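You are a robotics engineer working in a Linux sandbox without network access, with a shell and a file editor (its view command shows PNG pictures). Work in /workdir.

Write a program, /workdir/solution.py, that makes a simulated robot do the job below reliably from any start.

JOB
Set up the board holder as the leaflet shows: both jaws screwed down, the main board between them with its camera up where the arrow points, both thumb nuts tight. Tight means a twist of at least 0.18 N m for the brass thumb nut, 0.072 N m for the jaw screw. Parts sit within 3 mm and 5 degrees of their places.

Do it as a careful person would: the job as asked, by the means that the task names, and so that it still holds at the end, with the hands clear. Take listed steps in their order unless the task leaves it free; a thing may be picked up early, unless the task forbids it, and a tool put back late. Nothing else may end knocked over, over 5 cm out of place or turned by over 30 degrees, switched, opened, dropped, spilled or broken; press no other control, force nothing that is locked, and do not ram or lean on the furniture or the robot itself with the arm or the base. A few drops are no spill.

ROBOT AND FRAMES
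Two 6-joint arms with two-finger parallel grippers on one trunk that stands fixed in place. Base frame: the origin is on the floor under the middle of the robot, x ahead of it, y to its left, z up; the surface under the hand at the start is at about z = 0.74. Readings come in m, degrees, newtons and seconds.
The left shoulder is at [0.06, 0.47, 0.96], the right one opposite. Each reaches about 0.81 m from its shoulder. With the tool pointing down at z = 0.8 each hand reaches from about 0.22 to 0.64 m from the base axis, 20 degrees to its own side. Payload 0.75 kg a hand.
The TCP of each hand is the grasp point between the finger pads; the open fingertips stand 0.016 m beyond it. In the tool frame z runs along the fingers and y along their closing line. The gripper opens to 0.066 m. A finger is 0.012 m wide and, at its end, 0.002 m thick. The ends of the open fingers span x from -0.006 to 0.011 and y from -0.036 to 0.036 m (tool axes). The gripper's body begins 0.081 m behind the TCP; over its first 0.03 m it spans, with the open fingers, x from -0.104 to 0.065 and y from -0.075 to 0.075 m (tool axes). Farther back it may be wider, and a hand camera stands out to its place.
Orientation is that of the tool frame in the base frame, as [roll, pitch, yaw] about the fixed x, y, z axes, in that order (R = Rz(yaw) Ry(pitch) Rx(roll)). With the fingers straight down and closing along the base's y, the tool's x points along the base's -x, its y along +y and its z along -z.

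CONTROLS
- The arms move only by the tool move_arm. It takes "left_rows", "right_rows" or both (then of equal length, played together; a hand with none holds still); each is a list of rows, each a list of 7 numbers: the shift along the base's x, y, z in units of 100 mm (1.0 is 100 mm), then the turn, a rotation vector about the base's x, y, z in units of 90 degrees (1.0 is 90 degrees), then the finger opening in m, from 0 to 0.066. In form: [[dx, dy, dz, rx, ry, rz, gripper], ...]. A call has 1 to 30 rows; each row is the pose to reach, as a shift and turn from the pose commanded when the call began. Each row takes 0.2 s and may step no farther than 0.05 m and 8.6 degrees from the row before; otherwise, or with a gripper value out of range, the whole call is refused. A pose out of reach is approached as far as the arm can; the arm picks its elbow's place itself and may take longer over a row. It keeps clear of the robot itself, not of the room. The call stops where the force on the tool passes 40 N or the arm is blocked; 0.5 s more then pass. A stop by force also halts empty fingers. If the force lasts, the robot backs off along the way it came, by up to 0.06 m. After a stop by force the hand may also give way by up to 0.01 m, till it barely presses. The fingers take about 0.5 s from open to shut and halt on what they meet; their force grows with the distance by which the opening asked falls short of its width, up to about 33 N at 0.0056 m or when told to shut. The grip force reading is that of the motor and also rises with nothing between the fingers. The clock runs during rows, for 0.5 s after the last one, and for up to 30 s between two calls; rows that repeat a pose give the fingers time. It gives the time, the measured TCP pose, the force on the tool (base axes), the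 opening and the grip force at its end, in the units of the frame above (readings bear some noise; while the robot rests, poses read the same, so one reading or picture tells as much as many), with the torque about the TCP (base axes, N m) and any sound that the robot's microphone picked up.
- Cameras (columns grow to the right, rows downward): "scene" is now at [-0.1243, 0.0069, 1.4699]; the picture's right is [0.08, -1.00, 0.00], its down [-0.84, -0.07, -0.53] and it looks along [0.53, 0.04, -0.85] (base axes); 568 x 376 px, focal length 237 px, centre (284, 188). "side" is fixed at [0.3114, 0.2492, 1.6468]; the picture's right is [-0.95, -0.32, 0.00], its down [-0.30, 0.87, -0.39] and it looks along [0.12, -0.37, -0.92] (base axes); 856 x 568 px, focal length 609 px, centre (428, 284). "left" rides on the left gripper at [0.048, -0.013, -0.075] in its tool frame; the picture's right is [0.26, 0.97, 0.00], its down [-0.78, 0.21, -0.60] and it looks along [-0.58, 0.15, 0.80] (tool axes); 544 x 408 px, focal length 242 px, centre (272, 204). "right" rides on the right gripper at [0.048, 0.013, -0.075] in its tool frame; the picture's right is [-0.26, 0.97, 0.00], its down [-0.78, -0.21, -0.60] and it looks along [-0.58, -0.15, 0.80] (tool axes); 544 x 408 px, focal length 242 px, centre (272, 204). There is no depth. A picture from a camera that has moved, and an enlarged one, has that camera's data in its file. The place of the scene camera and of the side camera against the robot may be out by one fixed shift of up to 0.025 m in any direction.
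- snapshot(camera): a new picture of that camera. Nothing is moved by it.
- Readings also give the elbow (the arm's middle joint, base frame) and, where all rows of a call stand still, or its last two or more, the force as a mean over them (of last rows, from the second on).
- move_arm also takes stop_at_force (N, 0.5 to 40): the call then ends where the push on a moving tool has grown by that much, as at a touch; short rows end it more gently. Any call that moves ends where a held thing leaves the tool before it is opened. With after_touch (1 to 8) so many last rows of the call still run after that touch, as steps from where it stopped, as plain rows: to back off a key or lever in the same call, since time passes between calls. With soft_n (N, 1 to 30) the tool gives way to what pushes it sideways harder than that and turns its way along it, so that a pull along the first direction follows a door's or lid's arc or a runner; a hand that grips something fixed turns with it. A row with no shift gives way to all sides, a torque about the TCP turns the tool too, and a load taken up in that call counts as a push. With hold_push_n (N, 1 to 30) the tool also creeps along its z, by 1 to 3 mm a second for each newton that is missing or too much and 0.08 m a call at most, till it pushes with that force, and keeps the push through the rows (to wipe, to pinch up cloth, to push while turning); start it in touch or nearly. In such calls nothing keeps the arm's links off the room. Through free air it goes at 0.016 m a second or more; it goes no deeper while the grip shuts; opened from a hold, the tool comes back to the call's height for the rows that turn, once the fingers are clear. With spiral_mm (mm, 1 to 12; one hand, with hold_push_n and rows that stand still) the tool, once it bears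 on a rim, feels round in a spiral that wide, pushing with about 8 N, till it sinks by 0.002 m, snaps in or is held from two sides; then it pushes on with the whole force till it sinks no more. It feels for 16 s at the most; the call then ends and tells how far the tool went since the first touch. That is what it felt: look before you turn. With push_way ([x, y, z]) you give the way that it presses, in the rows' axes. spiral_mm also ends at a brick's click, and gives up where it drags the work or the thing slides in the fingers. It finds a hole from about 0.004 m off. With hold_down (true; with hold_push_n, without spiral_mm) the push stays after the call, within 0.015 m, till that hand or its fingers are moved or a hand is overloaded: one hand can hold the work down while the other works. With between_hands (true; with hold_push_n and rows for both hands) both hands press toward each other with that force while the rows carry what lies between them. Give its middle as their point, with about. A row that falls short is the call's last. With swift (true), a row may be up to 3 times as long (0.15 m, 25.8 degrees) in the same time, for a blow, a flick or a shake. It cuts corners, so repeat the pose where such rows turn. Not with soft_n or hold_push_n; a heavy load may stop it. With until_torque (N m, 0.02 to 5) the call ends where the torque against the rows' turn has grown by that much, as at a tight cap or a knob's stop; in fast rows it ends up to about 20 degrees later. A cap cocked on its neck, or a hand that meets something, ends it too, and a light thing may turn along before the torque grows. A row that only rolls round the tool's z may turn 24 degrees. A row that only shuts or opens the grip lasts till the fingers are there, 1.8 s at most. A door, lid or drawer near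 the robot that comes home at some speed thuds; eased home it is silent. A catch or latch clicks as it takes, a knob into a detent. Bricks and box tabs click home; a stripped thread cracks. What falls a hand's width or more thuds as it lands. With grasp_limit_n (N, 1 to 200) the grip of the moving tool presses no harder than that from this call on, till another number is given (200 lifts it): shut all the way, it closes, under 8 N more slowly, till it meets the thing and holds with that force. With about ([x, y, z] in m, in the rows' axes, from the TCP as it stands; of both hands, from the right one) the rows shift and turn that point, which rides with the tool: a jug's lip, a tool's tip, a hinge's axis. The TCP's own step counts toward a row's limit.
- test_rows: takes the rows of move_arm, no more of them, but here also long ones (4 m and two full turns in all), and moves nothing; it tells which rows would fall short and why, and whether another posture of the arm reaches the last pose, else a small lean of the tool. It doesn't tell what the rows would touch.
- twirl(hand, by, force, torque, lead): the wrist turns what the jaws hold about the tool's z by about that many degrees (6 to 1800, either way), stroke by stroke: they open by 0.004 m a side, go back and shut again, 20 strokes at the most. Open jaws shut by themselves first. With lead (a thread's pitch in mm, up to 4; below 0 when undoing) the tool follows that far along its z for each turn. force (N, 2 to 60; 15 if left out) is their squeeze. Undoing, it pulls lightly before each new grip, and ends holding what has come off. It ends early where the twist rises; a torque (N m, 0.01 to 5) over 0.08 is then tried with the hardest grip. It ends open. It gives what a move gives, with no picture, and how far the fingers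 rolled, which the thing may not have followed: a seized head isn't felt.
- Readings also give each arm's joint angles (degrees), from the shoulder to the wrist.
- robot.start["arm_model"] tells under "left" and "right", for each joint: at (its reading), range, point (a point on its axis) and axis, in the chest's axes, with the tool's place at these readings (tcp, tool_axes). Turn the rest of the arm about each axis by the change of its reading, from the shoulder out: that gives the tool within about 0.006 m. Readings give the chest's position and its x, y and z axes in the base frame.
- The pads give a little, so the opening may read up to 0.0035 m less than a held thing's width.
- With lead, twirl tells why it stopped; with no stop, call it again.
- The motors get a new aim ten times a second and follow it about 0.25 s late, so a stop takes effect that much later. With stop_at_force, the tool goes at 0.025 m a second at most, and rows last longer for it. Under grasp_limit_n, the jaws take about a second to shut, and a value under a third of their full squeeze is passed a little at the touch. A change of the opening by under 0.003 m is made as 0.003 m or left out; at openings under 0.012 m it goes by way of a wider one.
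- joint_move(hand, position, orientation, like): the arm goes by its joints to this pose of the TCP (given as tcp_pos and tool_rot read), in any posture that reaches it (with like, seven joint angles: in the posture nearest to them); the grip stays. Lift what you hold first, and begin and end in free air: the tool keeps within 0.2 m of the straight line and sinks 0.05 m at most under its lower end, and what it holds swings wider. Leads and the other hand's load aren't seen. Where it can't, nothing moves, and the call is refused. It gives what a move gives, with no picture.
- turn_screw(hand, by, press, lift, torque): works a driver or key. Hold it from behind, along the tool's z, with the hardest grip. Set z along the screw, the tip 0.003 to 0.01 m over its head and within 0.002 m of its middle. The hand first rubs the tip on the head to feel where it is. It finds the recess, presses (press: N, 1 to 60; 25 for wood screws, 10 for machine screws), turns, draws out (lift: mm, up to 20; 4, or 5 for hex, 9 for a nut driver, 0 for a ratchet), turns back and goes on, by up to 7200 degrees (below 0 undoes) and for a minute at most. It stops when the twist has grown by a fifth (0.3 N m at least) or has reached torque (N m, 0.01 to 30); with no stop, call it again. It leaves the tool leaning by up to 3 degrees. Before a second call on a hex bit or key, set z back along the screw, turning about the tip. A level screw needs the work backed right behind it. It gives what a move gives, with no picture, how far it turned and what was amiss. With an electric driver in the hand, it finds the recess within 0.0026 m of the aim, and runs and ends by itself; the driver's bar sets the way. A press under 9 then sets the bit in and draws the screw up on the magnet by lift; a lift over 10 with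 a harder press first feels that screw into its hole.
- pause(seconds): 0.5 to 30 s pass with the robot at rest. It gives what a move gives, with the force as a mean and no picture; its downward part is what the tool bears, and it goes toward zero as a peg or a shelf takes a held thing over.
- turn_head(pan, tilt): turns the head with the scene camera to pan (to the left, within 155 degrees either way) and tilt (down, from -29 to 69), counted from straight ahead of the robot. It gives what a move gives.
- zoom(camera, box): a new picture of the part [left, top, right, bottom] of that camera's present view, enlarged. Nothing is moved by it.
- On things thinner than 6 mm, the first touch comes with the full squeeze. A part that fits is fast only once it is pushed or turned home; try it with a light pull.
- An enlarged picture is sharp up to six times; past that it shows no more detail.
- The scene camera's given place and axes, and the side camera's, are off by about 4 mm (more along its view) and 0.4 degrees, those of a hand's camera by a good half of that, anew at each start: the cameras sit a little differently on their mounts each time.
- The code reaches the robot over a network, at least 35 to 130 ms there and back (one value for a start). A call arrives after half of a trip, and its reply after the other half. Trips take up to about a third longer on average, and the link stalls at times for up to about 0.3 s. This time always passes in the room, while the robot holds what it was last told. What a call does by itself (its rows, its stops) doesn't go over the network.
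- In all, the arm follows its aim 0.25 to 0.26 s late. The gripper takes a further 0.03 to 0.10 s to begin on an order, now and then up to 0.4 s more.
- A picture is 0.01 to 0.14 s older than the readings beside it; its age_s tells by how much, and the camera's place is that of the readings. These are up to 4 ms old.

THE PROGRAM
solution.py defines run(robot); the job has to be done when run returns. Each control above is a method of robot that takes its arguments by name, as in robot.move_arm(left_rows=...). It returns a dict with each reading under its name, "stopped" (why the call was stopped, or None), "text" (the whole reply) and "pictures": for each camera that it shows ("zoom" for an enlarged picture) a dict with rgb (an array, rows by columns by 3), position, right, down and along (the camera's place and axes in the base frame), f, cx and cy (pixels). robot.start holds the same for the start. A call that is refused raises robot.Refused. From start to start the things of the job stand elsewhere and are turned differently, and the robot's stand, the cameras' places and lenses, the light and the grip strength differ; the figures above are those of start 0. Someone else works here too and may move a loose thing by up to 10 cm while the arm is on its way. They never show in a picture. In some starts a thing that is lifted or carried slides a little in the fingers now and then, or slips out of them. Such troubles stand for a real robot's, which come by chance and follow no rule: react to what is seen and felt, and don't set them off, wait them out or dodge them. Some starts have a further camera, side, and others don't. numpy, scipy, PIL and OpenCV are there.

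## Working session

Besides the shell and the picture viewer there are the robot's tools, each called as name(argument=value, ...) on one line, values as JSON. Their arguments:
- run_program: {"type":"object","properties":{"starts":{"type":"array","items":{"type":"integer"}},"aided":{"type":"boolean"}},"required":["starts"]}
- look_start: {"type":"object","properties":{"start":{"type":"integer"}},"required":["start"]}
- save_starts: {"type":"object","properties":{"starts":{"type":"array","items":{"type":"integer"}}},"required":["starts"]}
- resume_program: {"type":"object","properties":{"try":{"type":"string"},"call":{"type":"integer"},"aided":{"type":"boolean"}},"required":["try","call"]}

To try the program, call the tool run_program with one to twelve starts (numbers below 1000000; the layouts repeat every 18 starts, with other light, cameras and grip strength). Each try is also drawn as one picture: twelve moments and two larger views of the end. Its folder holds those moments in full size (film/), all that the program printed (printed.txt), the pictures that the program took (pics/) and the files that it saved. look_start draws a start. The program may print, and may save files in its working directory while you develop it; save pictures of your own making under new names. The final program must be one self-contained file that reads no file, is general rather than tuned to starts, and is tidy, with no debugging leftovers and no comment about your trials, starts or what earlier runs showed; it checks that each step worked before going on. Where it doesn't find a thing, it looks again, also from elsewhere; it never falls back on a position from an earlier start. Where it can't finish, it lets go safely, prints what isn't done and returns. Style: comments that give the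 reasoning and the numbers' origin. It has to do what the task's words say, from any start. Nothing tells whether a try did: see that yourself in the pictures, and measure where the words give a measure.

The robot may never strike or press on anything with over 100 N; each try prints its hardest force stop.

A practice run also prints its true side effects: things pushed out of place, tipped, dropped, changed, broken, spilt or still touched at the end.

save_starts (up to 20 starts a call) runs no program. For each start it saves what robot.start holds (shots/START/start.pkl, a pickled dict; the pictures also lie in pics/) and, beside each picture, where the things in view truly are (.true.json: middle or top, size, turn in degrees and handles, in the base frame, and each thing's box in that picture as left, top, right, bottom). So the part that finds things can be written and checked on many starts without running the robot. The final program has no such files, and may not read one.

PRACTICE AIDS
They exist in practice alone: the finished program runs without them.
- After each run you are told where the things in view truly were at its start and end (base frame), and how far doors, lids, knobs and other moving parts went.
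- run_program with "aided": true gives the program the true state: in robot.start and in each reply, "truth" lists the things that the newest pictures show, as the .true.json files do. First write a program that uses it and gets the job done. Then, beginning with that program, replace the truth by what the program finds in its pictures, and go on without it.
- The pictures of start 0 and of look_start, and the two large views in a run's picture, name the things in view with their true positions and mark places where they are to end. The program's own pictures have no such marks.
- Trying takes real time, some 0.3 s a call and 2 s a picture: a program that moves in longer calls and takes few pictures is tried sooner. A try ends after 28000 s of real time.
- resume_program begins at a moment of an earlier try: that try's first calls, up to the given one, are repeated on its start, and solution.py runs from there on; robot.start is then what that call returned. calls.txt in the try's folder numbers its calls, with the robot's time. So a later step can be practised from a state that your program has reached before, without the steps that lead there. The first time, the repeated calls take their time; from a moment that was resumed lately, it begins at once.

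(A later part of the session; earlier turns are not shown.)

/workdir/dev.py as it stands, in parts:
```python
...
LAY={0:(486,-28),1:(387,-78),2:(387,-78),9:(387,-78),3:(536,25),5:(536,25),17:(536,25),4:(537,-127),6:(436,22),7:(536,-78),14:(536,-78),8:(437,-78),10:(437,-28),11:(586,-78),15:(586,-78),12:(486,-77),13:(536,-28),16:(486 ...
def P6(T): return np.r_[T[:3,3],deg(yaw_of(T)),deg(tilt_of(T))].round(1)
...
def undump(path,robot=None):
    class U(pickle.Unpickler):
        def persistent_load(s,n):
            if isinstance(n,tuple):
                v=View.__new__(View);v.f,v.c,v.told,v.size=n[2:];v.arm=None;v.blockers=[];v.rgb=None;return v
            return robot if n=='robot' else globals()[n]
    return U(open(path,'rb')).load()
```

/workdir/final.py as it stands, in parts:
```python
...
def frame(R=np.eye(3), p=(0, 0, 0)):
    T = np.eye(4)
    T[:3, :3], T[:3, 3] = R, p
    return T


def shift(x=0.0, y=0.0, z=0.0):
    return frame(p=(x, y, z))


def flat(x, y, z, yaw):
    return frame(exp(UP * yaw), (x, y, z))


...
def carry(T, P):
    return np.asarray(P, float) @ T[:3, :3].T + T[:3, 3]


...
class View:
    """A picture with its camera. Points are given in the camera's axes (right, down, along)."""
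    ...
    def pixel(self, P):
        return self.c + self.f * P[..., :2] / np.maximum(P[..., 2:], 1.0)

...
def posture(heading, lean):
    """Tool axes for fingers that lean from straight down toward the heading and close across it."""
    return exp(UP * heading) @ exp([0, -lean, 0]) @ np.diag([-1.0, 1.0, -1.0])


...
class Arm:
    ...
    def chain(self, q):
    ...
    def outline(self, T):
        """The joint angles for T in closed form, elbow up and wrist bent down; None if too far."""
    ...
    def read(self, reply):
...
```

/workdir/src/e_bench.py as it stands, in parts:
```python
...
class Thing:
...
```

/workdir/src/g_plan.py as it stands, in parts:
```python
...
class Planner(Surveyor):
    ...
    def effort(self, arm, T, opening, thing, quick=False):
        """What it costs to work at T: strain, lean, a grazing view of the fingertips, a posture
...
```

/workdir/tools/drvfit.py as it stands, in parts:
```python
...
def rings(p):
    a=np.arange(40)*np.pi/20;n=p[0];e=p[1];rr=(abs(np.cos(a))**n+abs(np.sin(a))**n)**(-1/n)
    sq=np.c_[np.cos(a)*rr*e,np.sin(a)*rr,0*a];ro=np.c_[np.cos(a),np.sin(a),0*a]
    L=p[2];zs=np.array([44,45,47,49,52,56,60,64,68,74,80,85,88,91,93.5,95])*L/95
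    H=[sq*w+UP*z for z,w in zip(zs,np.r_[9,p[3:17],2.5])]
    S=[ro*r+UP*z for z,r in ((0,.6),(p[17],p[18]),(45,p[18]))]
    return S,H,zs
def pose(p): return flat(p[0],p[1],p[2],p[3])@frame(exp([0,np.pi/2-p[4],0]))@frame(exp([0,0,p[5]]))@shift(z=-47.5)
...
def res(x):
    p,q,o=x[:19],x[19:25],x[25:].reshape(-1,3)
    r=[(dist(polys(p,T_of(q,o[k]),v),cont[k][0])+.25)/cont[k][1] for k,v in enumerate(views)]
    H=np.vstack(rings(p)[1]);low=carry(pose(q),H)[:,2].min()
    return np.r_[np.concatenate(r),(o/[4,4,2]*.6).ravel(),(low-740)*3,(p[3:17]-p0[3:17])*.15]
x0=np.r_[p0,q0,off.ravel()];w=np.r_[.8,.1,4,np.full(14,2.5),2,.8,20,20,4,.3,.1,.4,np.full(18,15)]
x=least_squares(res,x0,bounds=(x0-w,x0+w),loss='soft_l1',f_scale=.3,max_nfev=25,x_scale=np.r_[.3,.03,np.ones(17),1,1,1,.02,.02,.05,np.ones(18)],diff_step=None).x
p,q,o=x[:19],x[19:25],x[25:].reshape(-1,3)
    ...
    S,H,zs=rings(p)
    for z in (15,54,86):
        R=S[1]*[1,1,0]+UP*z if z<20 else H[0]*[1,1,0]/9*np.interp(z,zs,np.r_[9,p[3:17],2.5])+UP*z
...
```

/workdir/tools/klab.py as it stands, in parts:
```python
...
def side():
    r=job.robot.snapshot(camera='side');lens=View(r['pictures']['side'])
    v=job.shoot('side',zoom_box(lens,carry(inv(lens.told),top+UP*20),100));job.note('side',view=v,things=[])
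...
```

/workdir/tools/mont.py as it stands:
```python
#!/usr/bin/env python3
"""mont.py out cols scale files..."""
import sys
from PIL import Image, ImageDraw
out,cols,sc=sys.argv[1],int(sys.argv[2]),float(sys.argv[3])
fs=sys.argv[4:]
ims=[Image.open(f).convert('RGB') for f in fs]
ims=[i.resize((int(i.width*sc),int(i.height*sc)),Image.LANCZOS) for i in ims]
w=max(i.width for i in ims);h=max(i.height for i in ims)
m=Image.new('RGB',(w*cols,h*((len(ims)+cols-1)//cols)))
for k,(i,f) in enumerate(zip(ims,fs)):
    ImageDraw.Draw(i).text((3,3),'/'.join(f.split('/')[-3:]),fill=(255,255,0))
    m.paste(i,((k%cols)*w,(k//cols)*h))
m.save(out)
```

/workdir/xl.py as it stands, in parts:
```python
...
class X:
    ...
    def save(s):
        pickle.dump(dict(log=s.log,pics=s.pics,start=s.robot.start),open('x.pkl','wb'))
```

View /tmp/a.png

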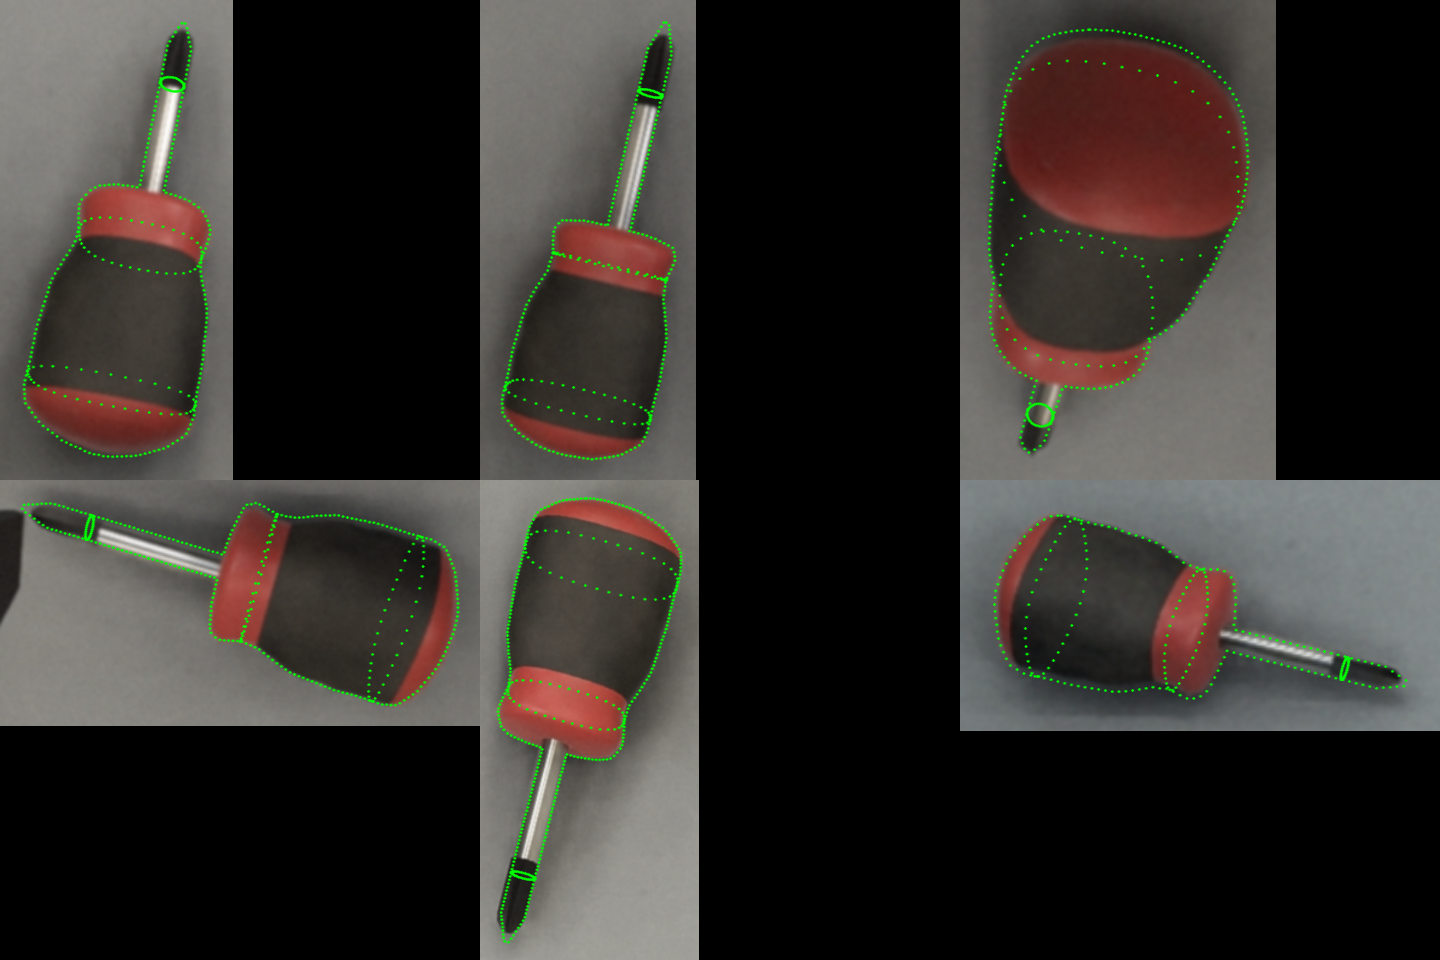

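```bash
cd /workdir && python - <<'E'
import json,glob
for s in range(18):
    for f in glob.glob('shots/%d/pics/*scene.true.json'%s)+glob.glob('shots/%d/*scene.true.json'%s):
        t=json.load(open(f))
        t=t if isinstance(t,list) else t.get('things',t)
        for x in t:
            if 'driver' in json.dumps(x)[:80]: print(s,{k:v for k,v in x.items() if k not in('name','box')})
E
```

```text
0 {'centre': [0.328, 0.217, 0.756], 'size': [0.095, 0.036, 0.033], 'yaw': -102.0, 'tilt': 0, 'foot_top_z': [0.74, 0.773], 'handles': [[0.333, 0.243, 0.756]]}
1 {'centre': [0.243, 0.171, 0.756], 'size': [0.095, 0.036, 0.033], 'yaw': -58.0, 'tilt': 0, 'foot_top_z': [0.74, 0.773], 'handles': [[0.229, 0.193, 0.756]]}
2 {'centre': [0.217, 0.159, 0.756], 'size': [0.095, 0.036, 0.033], 'yaw': -83.0, 'tilt': 0, 'foot_top_z': [0.74, 0.773], 'handles': [[0.214, 0.185, 0.756]]}
3 {'centre': [0.359, 0.159, 0.756], 'size': [0.095, 0.036, 0.033], 'yaw': -71.0, 'tilt': 0, 'foot_top_z': [0.74, 0.773], 'handles': [[0.351, 0.183, 0.756]]}
4 {'centre': [0.339, 0.063, 0.756], 'size': [0.095, 0.036, 0.033], 'yaw': -82.0, 'tilt': 0, 'foot_top_z': [0.74, 0.773], 'handles': [[0.335, 0.088, 0.756]]}
5 {'centre': [0.417, -0.685, 0.81], 'size': [0.134, 0.016, 0.016], 'yaw': 137.0, 'tilt': 92, 'foot_top_z': [0.742, 0.877]}
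5 {'centre': [0.368, 0.276, 0.756], 'size': [0.095, 0.036, 0.033], 'yaw': -113.0, 'tilt': 0, 'foot_top_z': [0.74, 0.773], 'handles': [[0.378, 0.299, 0.756]]}
6 {'centre': [0.305, 0.262, 0.756], 'size': [0.095, 0.036, 0.033], 'yaw': -90.0, 'tilt': 0, 'foot_top_z': [0.74, 0.773], 'handles': [[0.305, 0.288, 0.756]]}
7 {'centre': [0.438, 0.225, 0.756], 'size': [0.095, 0.036, 0.033], 'yaw': -121.0, 'tilt': 0, 'foot_top_z': [0.74, 0.773], 'handles': [[0.451, 0.247, 0.756]]}
8 {'centre': [0.308, 0.086, 0.756], 'size': [0.095, 0.036, 0.033], 'yaw': -65.0, 'tilt': 0, 'foot_top_z': [0.74, 0.773], 'handles': [[0.297, 0.109, 0.756]]}
9 {'centre': [0.227, 0.18, 0.756], 'size': [0.095, 0.036, 0.033], 'yaw': -79.0, 'tilt': 0, 'foot_top_z': [0.74, 0.773], 'handles': [[0.222, 0.206, 0.756]]}
10 {'centre': [0.3, 0.132, 0.756], 'size': [0.095, 0.036, 0.033], 'yaw': -91.0, 'tilt': 0, 'foot_top_z': [0.74, 0.773], 'handles': [[0.3, 0.158, 0.756]]}
11 {'centre': [0.468, -0.785, 0.81], 'size': [0.134, 0.016, 0.016], 'yaw': 137.0, 'tilt': 92, 'foot_top_z': [0.742, 0.877]}
11 {'centre': [0.438, 0.161, 0.756], 'size': [0.095, 0.036, 0.033], 'yaw': -67.0, 'tilt': 0, 'foot_top_z': [0.74, 0.773], 'handles': [[0.427, 0.185, 0.756]]}
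12 {'centre': [0.318, 0.113, 0.756], 'size': [0.095, 0.036, 0.033], 'yaw': -69.0, 'tilt': 0, 'foot_top_z': [0.74, 0.773], 'handles': [[0.309, 0.137, 0.756]]}
13 {'centre': [0.415, 0.107, 0.756], 'size': [0.095, 0.036, 0.033], 'yaw': -68.0, 'tilt': 0, 'foot_top_z': [0.74, 0.773], 'handles': [[0.405, 0.131, 0.756]]}
14 {'centre': [0.374, 0.051, 0.756], 'size': [0.095, 0.036, 0.033], 'yaw': -69.0, 'tilt': 0, 'foot_top_z': [0.74, 0.773], 'handles': [[0.364, 0.075, 0.756]]}
15 {'centre': [0.437, 0.108, 0.756], 'size': [0.095, 0.036, 0.033], 'yaw': -98.0, 'tilt': 0, 'foot_top_z': [0.74, 0.773], 'handles': [[0.44, 0.133, 0.756]]}
16 {'centre': [0.309, 0.194, 0.756], 'size': [0.095, 0.036, 0.033], 'yaw': -61.0, 'tilt': 0, 'foot_top_z': [0.74, 0.773], 'handles': [[0.297, 0.216, 0.756]]}
17 {'centre': [0.342, 0.172, 0.756], 'size': [0.095, 0.036, 0.033], 'yaw': -72.0, 'tilt': 0, 'foot_top_z': [0.74, 0.773], 'handles': [[0.334, 0.197, 0.756]]}
```

```bash
cd /workdir && python - <<'E'
s=open('tools/drvfit.py').read()
s=s.replace("w=np.r_[.8,.1,4,","w=np.r_[.8,.12,.3,")
s=s.replace("(low-740)*3,","(low-740)*3,(carry(pose(q),H)[:,2].max()-773)*3,")
s=s.replace("for z,r in ((0,.6),(p[17],p[18]),(45,p[18]))","for z,r in ((0,.9),(p[17],p[18]),(45,p[18]))")
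s=s.replace("for z in (15,54,86):","for z in (15,54,87):")
open('tools/drvfit.py','w').write(s)
E
rm -f /tmp/a.png; python tools/drvfit.py
```

```text
n,e,L [ 2.61  1.07 95.3 ]
[[44.14 45.14 47.15 49.15 52.16 56.18 60.19 64.2  68.21 74.23 80.25 85.27 88.28 91.29 93.8  95.3 ]
 [ 9.   13.32 13.93 13.68 13.03 13.44 14.94 16.22 16.61 17.07 16.97 17.18 16.54 14.67 10.62  2.5 ]] [3.64 2.6 ]
[322.22 216.59 754.05] [78.    6.48  5.76]
[[-0.55 -0.68 -0.78 -1.87  1.28  2.71]
 [ 0.56 -0.41  1.33 -0.24 -2.17  2.01]
 [-1.94  0.31 -1.68 -1.15 12.23 13.65]] 0.2653179931862353
776.7025984717618 [312.4  170.42 748.69]
```

View /tmp/a.png

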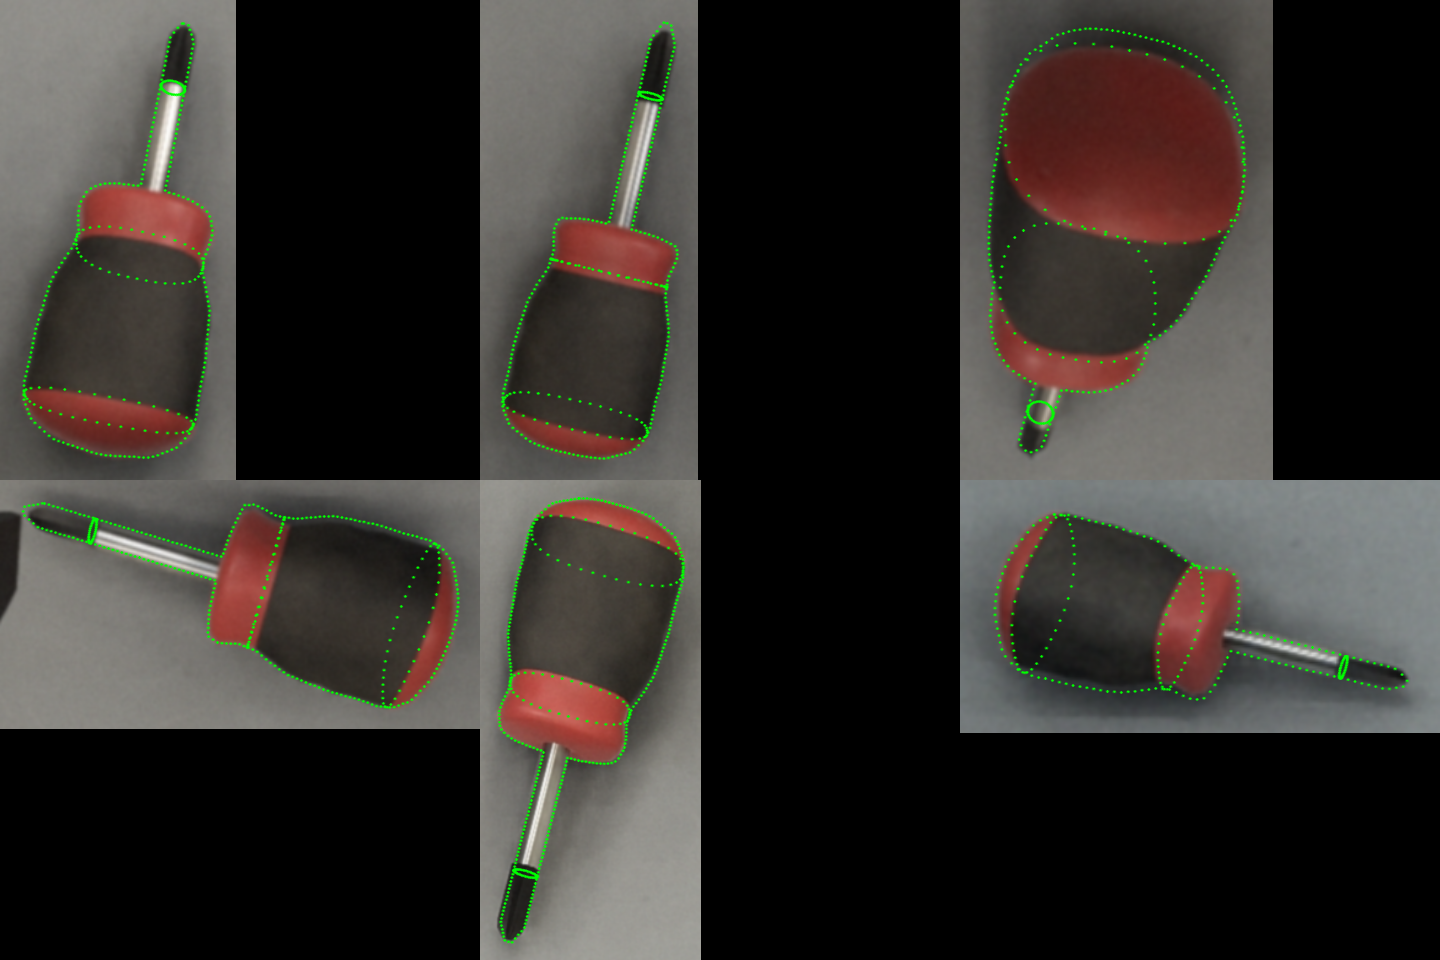

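```bash
cd /workdir && for r in runs/08[6-9]* runs/09*; do echo $r $(ls $r | grep -c jpg) $(ls $r/pics | wc -l) $(wc -l < $r/log.txt); done; tail -n 45 runs/095*/log.txt | cut -c1-150
```

```text
runs/086_start18 1 6 7
runs/087_start18 0 4 7
runs/088_start18 4 16 20
runs/089_start18 0 80 52
runs/090_start18 6 14 75
runs/091_start18 2 6 12
runs/092_start18 4 80 57
runs/093_start18 0 62 31
runs/094_start18 0 2 10
runs/095_start18 0 2 10
runs/096_start18 4 16 11
Traceback (most recent call last):
  File "<string>", line 50, in run
  File "<string>", line 4, in probe
  File "/workdir/src/d_arm.py", line 218, in follow
    return self.drive([self.joints(T) for T in poses], grips, pressing, **options)
                       ~~~~~~~~~~~^^^
  File "/workdir/src/d_arm.py", line 115, in joints
    raise Trouble("a pose is out of the %s arm's reach" % self.side)
<run_path>.Trouble: a pose is out of the left arm's reach
end t=1928/2
```

```bash
cd /workdir && for r in 088 089 090 092 093; do echo == $r; head -n 26 runs/${r}*/log.txt | cut -c1-120; done; rm -f /tmp/a.png; ls runs/090*/pics runs/088*/pics | head -40; python tools/mont.py /tmp/a.png 3 0.9 runs/090*/d00*.jpg
```

```text
== 088
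c1069 reg l True [0.68 -0.27 0.30 -0.05 -0.09 0.06] (h-90 l0)
c1070 at [5.0 7.3 68.0] (-14.60 16.40 1.20)
c1071 scene #1
c1071 tip [2.6 -16.7 -0.5] [0.03 0.54 0.84]
c1078 reg l False [0.00 0.00 0.00 0.00 0.00 0.00] (h91 l-7) #2
c1079   step False [-1.0 0.9] 4.36
c1080   step True [1.7 -1.0] 2.18
c1081   step False [0.33 0.27] 1.37
c1082   step False [-0.41 -0.29] 1.36
c1083   step True [-0.76 -0.34] 1.16
c1084   step True [-0.71 -0.38] 0.96
c1085   step True [-0.68 -0.31] 0.86
c1086   step True [-0.63 -0.35] 0.66
c1087   step False [-0.50 -0.27] 0.56
c1087 (h91 l-7) (inf inf inf inf inf inf 1.80 0.30 0.00 0.30 inf 0.00 0.10 0.50)
c1088 scene #3
c1088 tip [-1.1 -0.3 1.3] [0.0 0.0 1.0]
c1089 side #4
c1090 (-18.00 115.00 0.82)
end t=1277/28
== 089
c1099 free- tz 0.007 [-11.0 10.0 -0.0]
c1108 free+ tz -0.012 [16.0 -15.0 -3.0]
c1109   step False [-1.9 -0.6] 8.30
c1110   step True [-1.4 1.1] 0.78
c1111   step True [-1.8 1.1] -0.47
c1112   step False [-1.6 1.3] -2.02
c1113   step False [-1.5 1.2] -2.03
c1114   step False [-1.6 1.4] -2.48
c1115   step False [-1.5 1.2] -3.08
c1116   step False [-0.57 0.03] -3.39
c1117   step False [-0.44 0.02] -3.40
c1125 down [-1.0 -0.6 -3.4] tz -0.016 [1.0 -1.0 8.0]
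c1135 255 255 [-1.7 -2.6 -3.7] tz 0.018 [-11.0 9.0 4.0] -18.00
c1145 250 250 [-2.0 -2.9 -3.6] tz 0.013 [-12.0 10.0 4.0] -18.00
c1155 245 245 [-2.1 -2.7 -3.7] tz 0.013 [-11.0 9.0 3.0] -18.00
c1165 240 240 [-1.9 -2.8 -3.4] tz 0.023 [-12.0 10.0 4.0] -18.00
c1175 244 244 [-1.3 -1.9 -3.8] tz 0.001 [17.0 -16.0 -3.0] -18.00
c1185 248 248 [-1.7 -1.6 -3.8] tz -0.013 [14.0 -13.0 -3.0] -18.00
c1195 252 252 [-1.1 -1.5 -3.8] tz -0.012 [14.0 -13.0 -2.0] -18.00
c1205 256 256 [-1.8 -1.3 -4.0] tz 0.000 [14.0 -13.0 -3.0] -18.00
c1215 260 260 [-1.7 -2.1 -2.7] tz -0.008 [6.0 -5.0 -3.0] -18.00
c1225 264 264 [-1.8 -2.0 -4.0] tz 0.005 [10.0 -9.0 -3.0] -18.00
c1235 268 268 [-1.7 -1.6 -3.8] tz -0.012 [7.0 -7.0 -4.0] -18.00
c1245 272 272 [-1.7 -1.3 -4.1] tz -0.009 [13.0 -12.0 -3.0] -18.00
c1255 276 276 [-1.3 -1.6 -4.1] tz -0.001 [13.0 -12.0 -3.0] -18.00
c1265 280 280 [-1.3 -0.4 -3.7] tz 0.007 [12.0 -11.0 -3.0] -18.00
== 090
c1094   step True [-2.1 1.6] 3.25
c1095   step True [-1.1 -0.4] 3.04
c1096   step False [-0.56 -0.22] 2.94
c1097   step True [0.56 -0.57] 2.20
c1098   step False [0.51 0.14] 1.61
c1099   step True [-0.46 0.73] 0.80
c1100   step True [-0.34 0.61] 0.70
c1101   step True [-0.21 0.59] 0.60
c1102   step False [-0.04 0.43] 0.30
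c1103   step False [0.29 0.35] 0.28
c1104   step False [0.36 0.30] -0.02
c1104 down 1 0 [1.4 0.3 -0.1]
c1105 scene #1
c1105 tip [1.4 0.3 -0.1] [-0.0 -0.0 1.0]
c1112 h 264 [0.1 0.1 -3.6] 0.01
c1119 h 256 [-0.3 -0.7 -3.3] 0.01
c1126 h 250 [-0.8 -1.1 -3.3] 0.02
c1133 h 245 [-1.4 -1.5 -3.4] 0.02
c1140 h 240 [-1.6 -1.4 -3.4] 0.02
c1147 h 236 [-1.4 -1.8 -3.3] 0.03
c1151   step False [-0.8 2.5] -1.55
c1152   step False [-0.8 2.5] -1.65
c1152 down 2.50 0 [1.8 2.4 -3.5]
c1153 scene #2
c1153 tip [1.8 2.4 -3.5] [0.0 -0.0 1.0]
c1157   step True [-1.2 1.4] -0.65
== 092
c1092 scene #1
c1092 seen [-1.0 4.7 8.9] [-0.0 -0.6 8.9]
c1094 scene #2
c1094 seen [-2.2 -0.1 2.9] [-1.4 -0.2 2.9]
c1095 scene #3
c1095 seen [-2.2 -0.2 2.9] [-2.2 -0.1 2.9]
c1096   step True [-2.4 0.0] 0.89
c1097   step True [-0.2 -1.0] 0.17
c1098   step True [-0.21 -0.48] 1.84
c1099   step True [-0.19 -0.50] 1.74
c1100   step False [-0.08 -0.00] 1.59
c1101   step True [0.76 0.49] -0.53
c1102   step True [0.80 0.37] -0.48
c1103   step True [0.81 0.44] -0.41
c1104   step True [0.81 0.44] -0.41
c1105 scene #4
c1105 down [1.0 0.6 -0.2] [0.54 0.54 -0.25]
c1112 h 264 [1.8 -0.8 -1.2] 0.01
c1119 h 256 [1.7 -1.1 -2.2] -0.05
c1126 h 250 [1.4 -1.3 -2.2] 0.02
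c1133 h 245 [1.2 -1.4 -2.0] 0.17
c1134 in 0.167 -18.00
c1144 249 249 [0.9 -1.0 -2.1] 0.000 [16.0 -13.0 -3.0] -18.00
c1154 253 253 [0.9 -0.8 -1.9] -0.017 [14.0 -12.0 -3.0] -18.00
c1164 257 257 [1.1 -0.6 -2.3] -0.059 [14.0 -11.0 -3.0] -16.00
c1174 261 261 [1.0 -0.4 -1.7] -0.011 [13.0 -11.0 -3.0] -12.00
== 093
c1480 rest 0.277 -38.00
c1487 to 231 {} h231 z-2.9 -0.052 -0.017 F0 None -38.00
c1494 to 238.90 {'until_torque': 0.35} h237 z-3.0 -0.290 -0.205 F1 None -35.00
c1501 to 235.77 {} h237 z-2.8 0.068 0.075 F10 None -35.00
c1508 to 244.31 {'until_torque': 0.3} h243 z-3.1 -0.213 -0.189 F0 None -30.00
c1515 to 241.32 {} h242 z-2.7 0.054 0.067 F10 None -30.00
c1522 to 250.04 {'until_torque': 0.25} h249 z-3.1 -0.205 -0.130 F-0 None -24.00
c1529 to 247.11 {} h248 z-3.0 0.090 0.058 F10 None -24.00
c1536 to 255.42 {'until_torque': 0.2} h254 z-3.2 -0.208 -0.149 F-3 None -19.00
c1543 to 252.60 {} h253 z-2.9 0.038 0.041 F10 None -18.00
c1550 to 260.67 {'until_torque': 0.15} h260 z-3.2 -0.151 -0.094 F-3 None -13.00
c1557 to 258.08 {} h259 z-2.9 0.055 0.052 F8 None -13.00
c1564 to 266.49 {'until_torque': 0.1} h266 z-3.3 -0.111 -0.012 F-3 None -7.00
c1571 to 264.33 {} h265 z-2.9 0.095 0.042 F9 None -7.00
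c1578 to 272.64 {'until_torque': 0.06} h270 z-2.9 0.039 0.019 F1 stopped in row 14 (left hand): the torque gre -3.00
c1585 to 268.39 {} h269 z-3.2 0.105 0.058 F12 None -3.00
c1592 to 290 {} h288 z-3.3 0.028 0.046 F0 None 15.00
c1599 to 304 {} h303 z-3.2 0.014 0.037 F1 None 30.00
c1606 to 306.47 {} h306 z-3.1 -0.008 -0.051 F-2 None 33.00
c1613 to 277.98 {'until_torque': 0.03} h278 z-3.3 0.073 0.026 F9 None 10.00
c1620 to 280.76 {} h280 z-3.7 0.032 0.009 F-2 None 11.00
c1627 to 252.06 {'until_torque': 0.05} h260 z-3.7 -0.010 0.002 F0 stopped in row 22 (left hand): the torque gre -5.00
c1634 to 262.96 {} h263 z-3.7 -0.020 -0.039 F0 None -5.00
c1641 to 234.82 {'until_torque': 0.072} h245 z-3.8 -0.025 0.015 F-0 stopped in row 21 (left hand): the torque gre -20.00
c1648 to 247.60 {} h247 z-3.8 0.017 0.004 F-1 None -20.00
c1655 to 219.28 {'until_torque': 0.1} h222 z-3.7 0.422 0.320 F-2 None -43.00
runs/088_start18/pics:
1140_zoom.json
1140_zoom.png
1145_left.json
1145_left.png
1147_zoom.json
1147_zoom.png
1154_left.json
1154_left.png
1164_zoom.json
1164_zoom.png
1165_side.json
1165_side.png
1166_zoom.json
1166_zoom.png
1167_zoom.json
1167_zoom.png

runs/090_start18/pics:
1169_zoom.json
1169_zoom.png
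1184_zoom.json
1184_zoom.png
1232_zoom.json
1232_zoom.png
1241_zoom.json
1241_zoom.png
1249_zoom.json
1249_zoom.png
1302_zoom.json
1302_zoom.png
1353_zoom.json
1353_zoom.png
```

View /tmp/a.png

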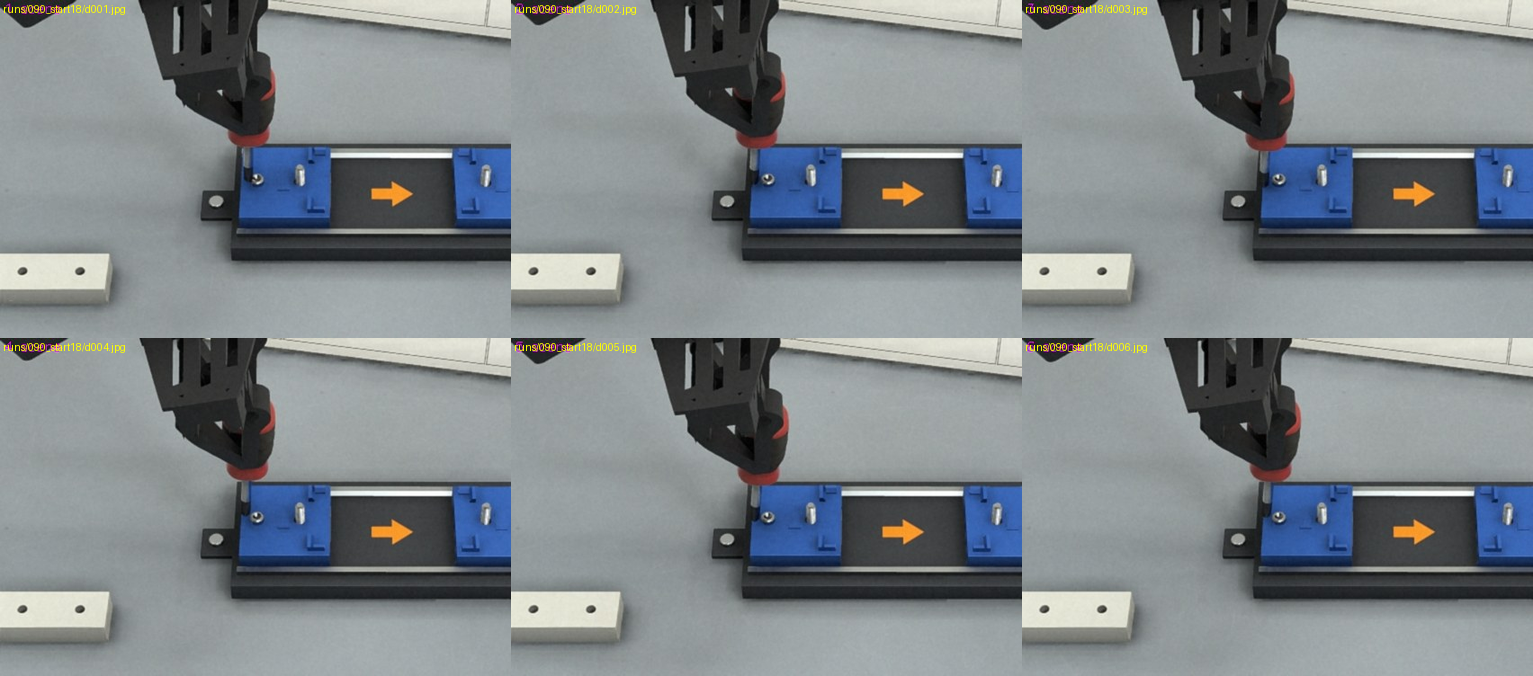

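```bash
cd /workdir && cat > tools/drvreach.py <<'E'
exec(open('/workdir/dev.py').read())
job,name,args,_=undump('runs/070_start18/ck931_mount.pkl')
H0=job.holder.pose.copy();print(P6(H0),[(t.shape.name,P6(t.pose)) for t in job.fitted])
def hold(L,zc,deep): return frame(posture(0,rad(L)),UP*zc)@shift(*UP*deep-TIP)
for arm in job.arms:
  for L,zc,deep in ((40,70,12),(40,65,12),(40,60,12),(40,65,8),(45,62,12),(50,60,12),(30,68,12),(20,70,12)):
    C=hold(L,zc,deep)@arm.eye;print(arm.side,L,zc,deep,[arm.lens.pixel(carry(inv(C),p)).round() for p in ([0,0,0],[-5,0,-6],[0,0,54],[17,0,65])],C[:3,3].round())
job.loose=[];job.clutter=[job.leaflet];poses={t:t.pose.copy() for t in job.things}
probe=Thing(NUT,None)
for xy in sorted(set(LAY.values())):
    for t in poses: t.pose=shift(xy[0]-486,xy[1]+28)@poses[t]
    for s in job.fitted[2:]:
        out=[]
        for arm in job.arms:
            for L in (20,40,50):
                hs=np.arange(-180,180,5);c=np.array([job.effort(arm,flat(*s.pose[:2,3],770,rad(h))@hold(L,65,12),36,probe,True) for h in hs])
                ok=hs[c<40]
                out.append('%s%d:%s'%(arm.side[0],L,'%d..%d(%d)'%(ok.min(),ok.max(),5*len(ok)) if len(ok) else '-'))
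        print(xy,s.pose[:2,3].round(),' '.join(o for o in out if not o.endswith('-')))
E
python tools/drvreach.py
```

```text
[480.9 -26.7 740.  -89.9   0. ] [('jaw', array([480.6,  42.9, 753.8,  89.5,   0. ])), ('jaw', array([481.2, -96. , 753.8, -90.4,   0. ])), ('screw', array([ 481. , -114.7,  747.8,    0. ,    0. ])), ('screw', array([480.8,  61.3, 748. ,   0. ,   0. ]))]
left 40 70 12 [array([303.,  26.]), array([308.,   4.]), array([284., 134.]), array([271., 176.])] [-82. -13. 103.]
left 40 65 12 [array([301.,  35.]), array([307.,  13.]), array([282., 146.]), array([269., 186.])] [-82. -13.  98.]
left 40 60 12 [array([300.,  44.]), array([305.,  22.]), array([280., 158.]), array([267., 197.])] [-82. -13.  93.]
left 40 65 8 [array([300.,  34.]), array([306.,  13.]), array([282., 142.]), array([269., 182.])] [-84. -13. 101.]
left 45 62 12 [array([304.,  29.]), array([311.,   5.]), array([282., 153.]), array([269., 190.])] [-84. -13.  88.]
left 50 60 12 [array([308.,  23.]), array([315.,  -3.]), array([281., 157.]), array([268., 191.])] [-86. -13.  79.]
left 30 68 12 [array([294.,  53.]), array([298.,  35.]), array([282., 143.]), array([269., 187.])] [-75. -13. 115.]
left 20 70 12 [array([287.,  74.]), array([291.,  58.]), array([281., 143.]), array([269., 189.])] [-66. -13. 129.]
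right 40 70 12 [array([244.,  35.]), array([239.,  14.]), array([263., 140.]), array([275., 179.])] [-86.  13. 103.]
right 40 65 12 [array([246.,  43.]), array([240.,  23.]), array([265., 152.]), array([277., 189.])] [-86.  13.  98.]
right 40 60 12 [array([247.,  52.]), array([242.,  32.]), array([267., 163.]), array([279., 200.])] [-86.  13.  93.]
right 40 65 8 [array([246.,  43.]), array([241.,  23.]), array([265., 148.]), array([277., 185.])] [-89.  13. 101.]
right 45 62 12 [array([243.,  39.]), array([237.,  16.]), array([265., 158.]), array([278., 193.])] [-89.  13.  87.]
right 50 60 12 [array([240.,  33.]), array([233.,   9.]), array([266., 162.]), array([278., 194.])] [-91.  13.  77.]
right 30 68 12 [array([252.,  60.]), array([248.,  43.]), array([265., 148.]), array([277., 190.])] [-79.  13. 115.]
right 20 70 12 [array([259.,  79.]), array([255.,  65.]), array([266., 149.]), array([278., 192.])] [-70.  13. 130.]
(387, -78) [ 382. -165.] l40:-70..-55(20) l50:-90..-30(65) r20:-180..175(330) r40:-180..175(285) r50:-180..175(240)
(387, -78) [382.  11.] l20:-155..45(205) l40:-145..40(165) l50:-145..35(155) r20:-35..150(190) r40:-30..145(150) r50:-30..145(140)
(436, 22) [431. -65.] l40:-105..-5(105) l50:-110..5(95) r20:-75..170(250) r40:-55..150(170) r50:-50..145(160)
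(436, 22) [431. 111.] l20:-180..175(315) l40:-155..70(195) l50:-150..65(185) r40:20..95(80) r50:10..105(70)
(437, -78) [ 432. -165.] l50:-70..-50(25) r20:-180..175(330) r40:-180..175(240) r50:-85..165(210)
(437, -78) [432.  11.] l20:-125..25(155) l40:-130..30(150) l50:-130..30(130) r20:-15..120(140) r40:-25..130(140) r50:-25..130(120)
(437, -28) [ 432. -115.] l40:-85..-30(60) l50:-95..-15(80) r20:-180..175(335) r40:-80..165(205) r50:-70..160(200)
(437, -28) [432.  61.] l20:-155..60(220) l40:-140..50(165) l50:-140..45(160) r20:35..75(45) r40:0..115(120) r50:-5..115(90)
(486, -77) [ 481. -164.] r20:-180..175(335) r40:-80..155(200) r50:-75..150(190)
(486, -77) [481.  12.] l20:-90..-5(90) l40:-110..20(135) l50:-115..20(110) r20:15..85(75) r40:-10..110(125) r50:-15..115(100)
(486, -28) [ 481. -115.] l50:-75..-30(50) r20:-80..160(245) r40:-60..145(175) r50:-60..140(170)
(486, -28) [481.  61.] l20:-120..30(155) l40:-125..35(155) l50:-125..35(135) r40:10..95(90) r50:0..105(80)
(486, 73) [481. -14.] l20:-55..-40(20) l40:-105..5(115) l50:-110..10(95) r20:-10..105(120) r40:-25..120(140) r50:-25..120(110)
(486, 73) [481. 162.] l20:-175..105(285) l40:-145..75(190) l50:-140..70(180)
(536, -78) [ 531. -165.] r20:-75..145(225) r40:-65..130(165) r50:-60..130(155)
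(536, -78) [531.  11.] l40:-90..5(100) l50:-95..10(85) r40:0..90(95) r50:-5..100(80)
(536, -28) [ 531. -115.] r20:-45..120(170) r40:-45..120(140) r50:-45..120(130)
(536, -28) [531.  61.] l20:-80..0(85) l40:-105..25(135) l50:-105..25(105) r40:25..70(50) r50:10..85(65)
(536, 25) [531. -62.] l50:-75..-20(60) r20:-15..95(115) r40:-30..110(135) r50:-30..115(110)
(536, 25) [531. 114.] l20:-110..35(150) l40:-115..40(150) l50:-115..40(130) r50:45..55(15)
(537, -127) [ 532. -214.] r20:-110..170(285) r40:-80..140(185) r50:-75..135(180)
(537, -127) [532. -38.] l40:-70..-20(55) l50:-85..-10(80) r20:10..80(75) r40:-20..105(130) r50:-25..110(100)
(586, -78) [ 581. -165.] r20:-40..105(150) r40:-45..110(135) r50:-50..110(125)
(586, -78) [581.  11.] l40:-65..-20(50) l50:-80..-5(80) r40:20..65(50) r50:5..80(65)
```

```bash
cd /workdir && cat > tools/drvreach.py <<'E'
exec(open('/workdir/dev.py').read())
fs=[]
for s in range(18):
    st=pickle.load(open('shots/%d/start.pkl'%s,'rb'))
    for side in('left','right'):
        v=View(st['pictures'][side]);told=frame(Rotation.from_euler('xyz',st[side+'_tool_rot'],degrees=True).as_matrix(),np.array(st[side+'_tcp_pos'])*1000)
        e=inv(told)@v.told;fs.append(np.r_[v.f,e[0,3],abs(e[1,3]),e[2,3],deg(np.arctan2(-e[0,2],e[2,2]))])
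print(np.min(fs,0),np.max(fs,0))
job,name,args,_=undump('runs/070_start18/ck931_mount.pkl')
def hold(L,zc,deep): return frame(posture(0,rad(L)),UP*zc)@shift(*UP*deep-TIP)
job.loose=[];job.clutter=[job.leaflet];poses={t:t.pose.copy() for t in job.things}
probe=Thing(NUT,None);print(deg(job.arms[0].limits).T)
for xy in sorted(set(LAY.values())):
    for t in poses: t.pose=shift(xy[0]-486,xy[1]+28)@poses[t]
    for s in job.fitted[2:]:
        out=[]
        for arm in job.arms:
            for L in (40,):
                b=deg(np.arctan2(*(s.pose[:3,3]-arm.shoulder)[1::-1]))
                hs=np.round(b/5)*5+np.arange(-120,121,5);Ts=[flat(*s.pose[:2,3],770,rad(h))@hold(L,65,12) for h in hs]
                c=np.array([job.effort(arm,T,36,probe,True) for T in Ts]);ok=np.r_[0,c<40,0].astype(int)
                runs=list(zip(hs[np.diff(ok)[:-1]>0],hs[np.diff(ok)[1:]<0]))
                q=arm.outline(Ts[24])
                if runs: out.append('%s%d: %s p%d f%d'%(arm.side[0],L,' '.join('%d..%d'%r for r in runs),deg(q[4]),deg(q[3])))
        print(xy,s.pose[:2,3].round(),' | '.join(out))
E
python tools/drvreach.py
```

```text
[241.8   46.84  11.46 -75.84  35.62] [241.8   48.51  13.54 -73.59  35.84]
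[[-175. -104.    2. -175. -105. -175.]
 [ 175.   70.  178.  175.  126.  175.]]
(387, -78) [ 382. -165.] l40: -70..-55 p44 f-3 | r40: -75..20 70..165 p1 f162
(387, -78) [382.  11.] l40: -145..-70 -40..40 p12 f-2 | r40: -30..40 75..145 p10 f-6
(436, 22) [431. -65.] l40: -105..-5 p27 f-6 | r40: -55..25 70..150 p7 f11
(436, 22) [431. 111.] l40: -155..-65 -25..70 p7 f6 | r40: 20..95 p30 f-4
(437, -78) [ 432. -165.] r40: -80..15 65..160 p0 f10
(437, -78) [432.  11.] l40: -130..-60 -40..30 p17 f-7 | r40: -25..40 65..130 p14 f-7
(437, -28) [ 432. -115.] l40: -85..-30 p37 f-2 | r40: -75..20 70..165 p2 f9
(437, -28) [432.  61.] l40: -140..-65 -30..50 p12 f6 | r40: 0..115 p21 f0
(486, -77) [ 481. -164.] r40: -80..15 60..155 p3 f-13
(486, -77) [481.  12.] l40: -110..20 p22 f-10 | r40: -10..110 p19 f1
(486, -28) [ 481. -115.] r40: -60..20 60..145 p6 f-3
(486, -28) [481.  61.] l40: -125..-50 -35..35 p16 f-2 | r40: 10..95 p27 f-3
(486, 73) [481. -14.] l40: -105..5 p25 f-3 | r40: -25..40 55..120 p16 f-6
(486, 73) [481. 162.] l40: -145..-55 -15..75 p8 f-11
(536, -78) [ 531. -165.] r40: -65..15 55..130 p8 f7
(536, -78) [531.  11.] l40: -90..5 p29 f-4 | r40: 0..90 p26 f-1
(536, -28) [ 531. -115.] r40: -45..20 55..120 p12 f-8
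(536, -28) [531.  61.] l40: -105..25 p22 f-7 | r40: 25..70 p35 f1
(536, 25) [531. -62.] r40: -30..35 50..110 p17 f-3
(536, 25) [531. 114.] l40: -115..-45 -30..40 p17 f-11
(537, -127) [ 532. -214.] r40: -80..5 50..140 p5 f7
(537, -127) [532. -38.] l40: -70..-20 p37 f-9 | r40: -20..105 p19 f-6
(586, -78) [ 581. -165.] r40: -45..15 45..110 p13 f-2
(586, -78) [581.  11.] l40: -65..-20 p38 f-8 | r40: 20..65 p35 f2
```

```bash
cd /workdir && cat > /tmp/tw.py <<'E'
exec(open('/workdir/dev.py').read())
job,*_=undump('runs/070_start18/ck931_mount.pkl');A={a.side:a for a in job.arms}
R=[]
for f in sorted(glob.glob('runs/0[67]*/moves.txt')):
    for l in open(f):
        m=json.loads(l)
        if len(m)<14 or m[2] or m[3]: continue
        q=rad(m[11]);T=A[m[1]].chain(q)[0];R.append((deg(q[4]),deg(np.arccos(-T[2,2])),m[13],abs(deg(q[3]))))
R=np.array(R);print(len(R))
for lo,hi in ((0,20),(20,25),(25,30),(30,40),(40,50),(50,70),(70,130)):
    out=[]
    for a,b in ((0,15),(15,33),(33,60)):
        s=R[(R[:,0]>lo)&(R[:,0]<=hi)&(R[:,1]>=a)&(R[:,1]<b)]
        out.append('n%4d rms %.3f p98 %.3f'%(len(s),np.sqrt((s[:,2]**2).mean()),np.percentile(abs(s[:,2]),98)) if len(s) else ' '*25)
    print(lo,hi,' | '.join(out))
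E
python /tmp/tw.py
```

```text
Traceback (most recent call last):
  File "/tmp/tw.py", line 9, in <module>
    R=np.array(R);print(len(R))
ValueError: setting an array element with a sequence. The requested array has an inhomogeneous shape after 2 dimensions. The detected shape was (4849, 4) + inhomogeneous part.
```

```bash
cd /workdir && ls -d runs/0[67]* | tr '\n' ' '; for f in runs/060*/moves.txt runs/068*/moves.txt runs/070*/moves.txt; do tail -n1 $f | cut -c1-40,380-; done | head -5; sed -i 's/if len(m)<14 or m\[2\] or m\[3\]/if len(m)!=14 or isinstance(m[13],list) or m[2] or m[3]/' /tmp/tw.py; python /tmp/tw.py
```

```text
runs/060_start11 runs/060_start14 runs/060_start16 runs/060_start4 runs/061_start16 runs/062_start29 runs/062_start32 runs/062_start34 runs/062_start35 runs/063_start35 runs/064_start37 runs/064_start47 runs/064_start50 runs/064_start53 runs/065_start37 runs/066_start37 runs/067_start38 runs/067_start42 runs/067_start65 runs/067_start68 runs/068_start39 runs/068_start44 runs/068_start83 runs/068_start86 runs/069_start86 runs/070_start18 runs/070_start23 runs/070_start40 runs/070_start86 runs/071_start18 runs/072_start18 runs/073_start18 runs/074_start18 runs/075_start18 runs/076_start39 runs/077_start18 runs/078_start18 runs/079_start18 [886, "right", false, false, 22, false, 
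[547, "right", false, false, 20, false, 
[899, "left", false, false, 18, false, [
[703, "right", false, false, 18, false, 
[1940, "right", false, false, 21, false,
3982
0 20                           |                           |                          
20 25                           | n   1 rms 0.100 p98 0.100 | n   2 rms 0.150 p98 0.160
25 30                           | n   1 rms 0.090 p98 0.090 | n  16 rms 0.180 p98 0.230
30 40 n  16 rms 0.061 p98 0.107 | n  55 rms 0.098 p98 0.170 | n  82 rms 0.147 p98 0.281
40 50 n 153 rms 0.053 p98 0.120 | n 240 rms 0.065 p98 0.160 | n 166 rms 0.152 p98 0.280
50 70 n 939 rms 0.040 p98 0.090 | n 963 rms 0.077 p98 0.160 | n  99 rms 0.166 p98 0.284
70 130 n 827 rms 0.043 p98 0.095 | n 311 rms 0.082 p98 0.160 | n 110 rms 0.127 p98 0.216
```

```bash
cd /workdir && cat > /tmp/tw2.py <<'E'
exec(open('/workdir/dev.py').read())
job,*_=undump('runs/070_start18/ck931_mount.pkl');A={a.side:a for a in job.arms}
for f in sorted(glob.glob('runs/06[4-9]*/moves.txt')+glob.glob('runs/070*/moves.txt')):
    seq=[];last=None;shown={}
    for l in open(f):
        m=json.loads(l)
        if len(m)!=14 or isinstance(m[13],list): continue
        q=rad(m[11]);T=A[m[1]].chain(q)[0];T0=A[m[1]].chain(rad(m[6]))[0];lean=deg(np.arccos(-T[2,2]));d=deg(log(T0[:3,:3]@T[:3,:3].T)[2])
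        if m[2] and m[4]==1 and d>2.5: seq.append(m[13]);last=(m[1][0],int(lean),int(deg(q[4])))
        elif seq:
            if len(seq)>1 and last[1]>20 and shown.get(last[0],0)<3: print(f[5:16],last,' '.join('%d'%round(100*x) for x in seq));shown[last[0]]=shown.get(last[0],0)+1
            seq=[]
E
python /tmp/tw2.py | head -60
```

```text
064_start53 ('r', 28, 64) 16 14 8 14 8 2 2 -4 4 7 7 7 8 5
064_start53 ('r', 28, 64) 9 8 9 6 3 3 0 1 5 3 8 5 7 13
064_start53 ('r', 29, 63) 10 5 9 9 3 3 1 2 4 1 9 11 1 14
068_start39 ('r', 29, 62) 4 7 4 3 2 -3 -3 3 5 7 8 8 4 9
068_start39 ('r', 29, 63) 7 4 8 10 2 0 -2 0 5 6 3 9 12 17
068_start39 ('r', 29, 62) 4 -1 5 3 -2 -4 -1 -1 6 7 8 10 9 10
068_start83 ('r', 33, 48) 13 10 5 1 2 4 6 10
068_start83 ('r', 34, 48) 13 9 7 0 3 8 3 8
068_start83 ('r', 33, 47) 15 8 7 1 3 3 7 13
070_start18 ('l', 23, 42) 20 11 9 9 7 7 7 18 13 -6 24 33 43
070_start23 ('l', 21, 56) 30 42
070_start23 ('r', 25, 57) 8 7 8 3 3 5 -6 -2 4 2 4 4 6
070_start23 ('r', 25, 57) 9 13 5 7 8 -2 -1 2 3 6 5 2 5
070_start23 ('r', 25, 57) 10 6 6 8 8 5 1 0 -1 6 6 3 5
070_start86 ('r', 27, 58) 11 6 10 9 9 5 1 4 9 10 9 11 7
070_start86 ('r', 26, 59) 10 10 12 6 1 2 0 3 9 8 9 9 7
070_start86 ('r', 26, 59) 19 11 10 11 6 5 1 3 -3 2 6 8 9
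```

```bash
cd /workdir && python - <<'E'
import glob,re
from PIL import Image
import numpy as np
ims=[]
for r in ['064_start37','064_start47','064_start50','064_start53','067_start38','067_start42','067_start65','067_start68','068_start39','068_start44','068_start83','070_start18','070_start23','070_start40','070_start86','062_start29']:
    L=open('runs/%s/log.txt'%r).read().split('\n');got=[];
    for i,l in enumerate(L):
        if ' cross ' in l and ' cross ' not in ' '.join(L[i+1:i+25]): got.append(int(L[i-1].split()[0][1:]))
    for c in got[:2]:
        f=glob.glob('runs/%s/pics/%03d_zoom.png'%(r,c))
        if f:
            im=Image.open(f[0]);w,h=im.size;ims.append(im.crop((w//2-60,h//2-110,w//2+60,h//2+10)).resize((180,180),Image.BICUBIC))
M=Image.new('RGB',(180*8,180*((len(ims)+7)//8)))
for k,im in enumerate(ims): M.paste(im,(k%8*180,k//8*180))
M.save('/tmp/a.png');print(len(ims))
E
```

```text
2
```

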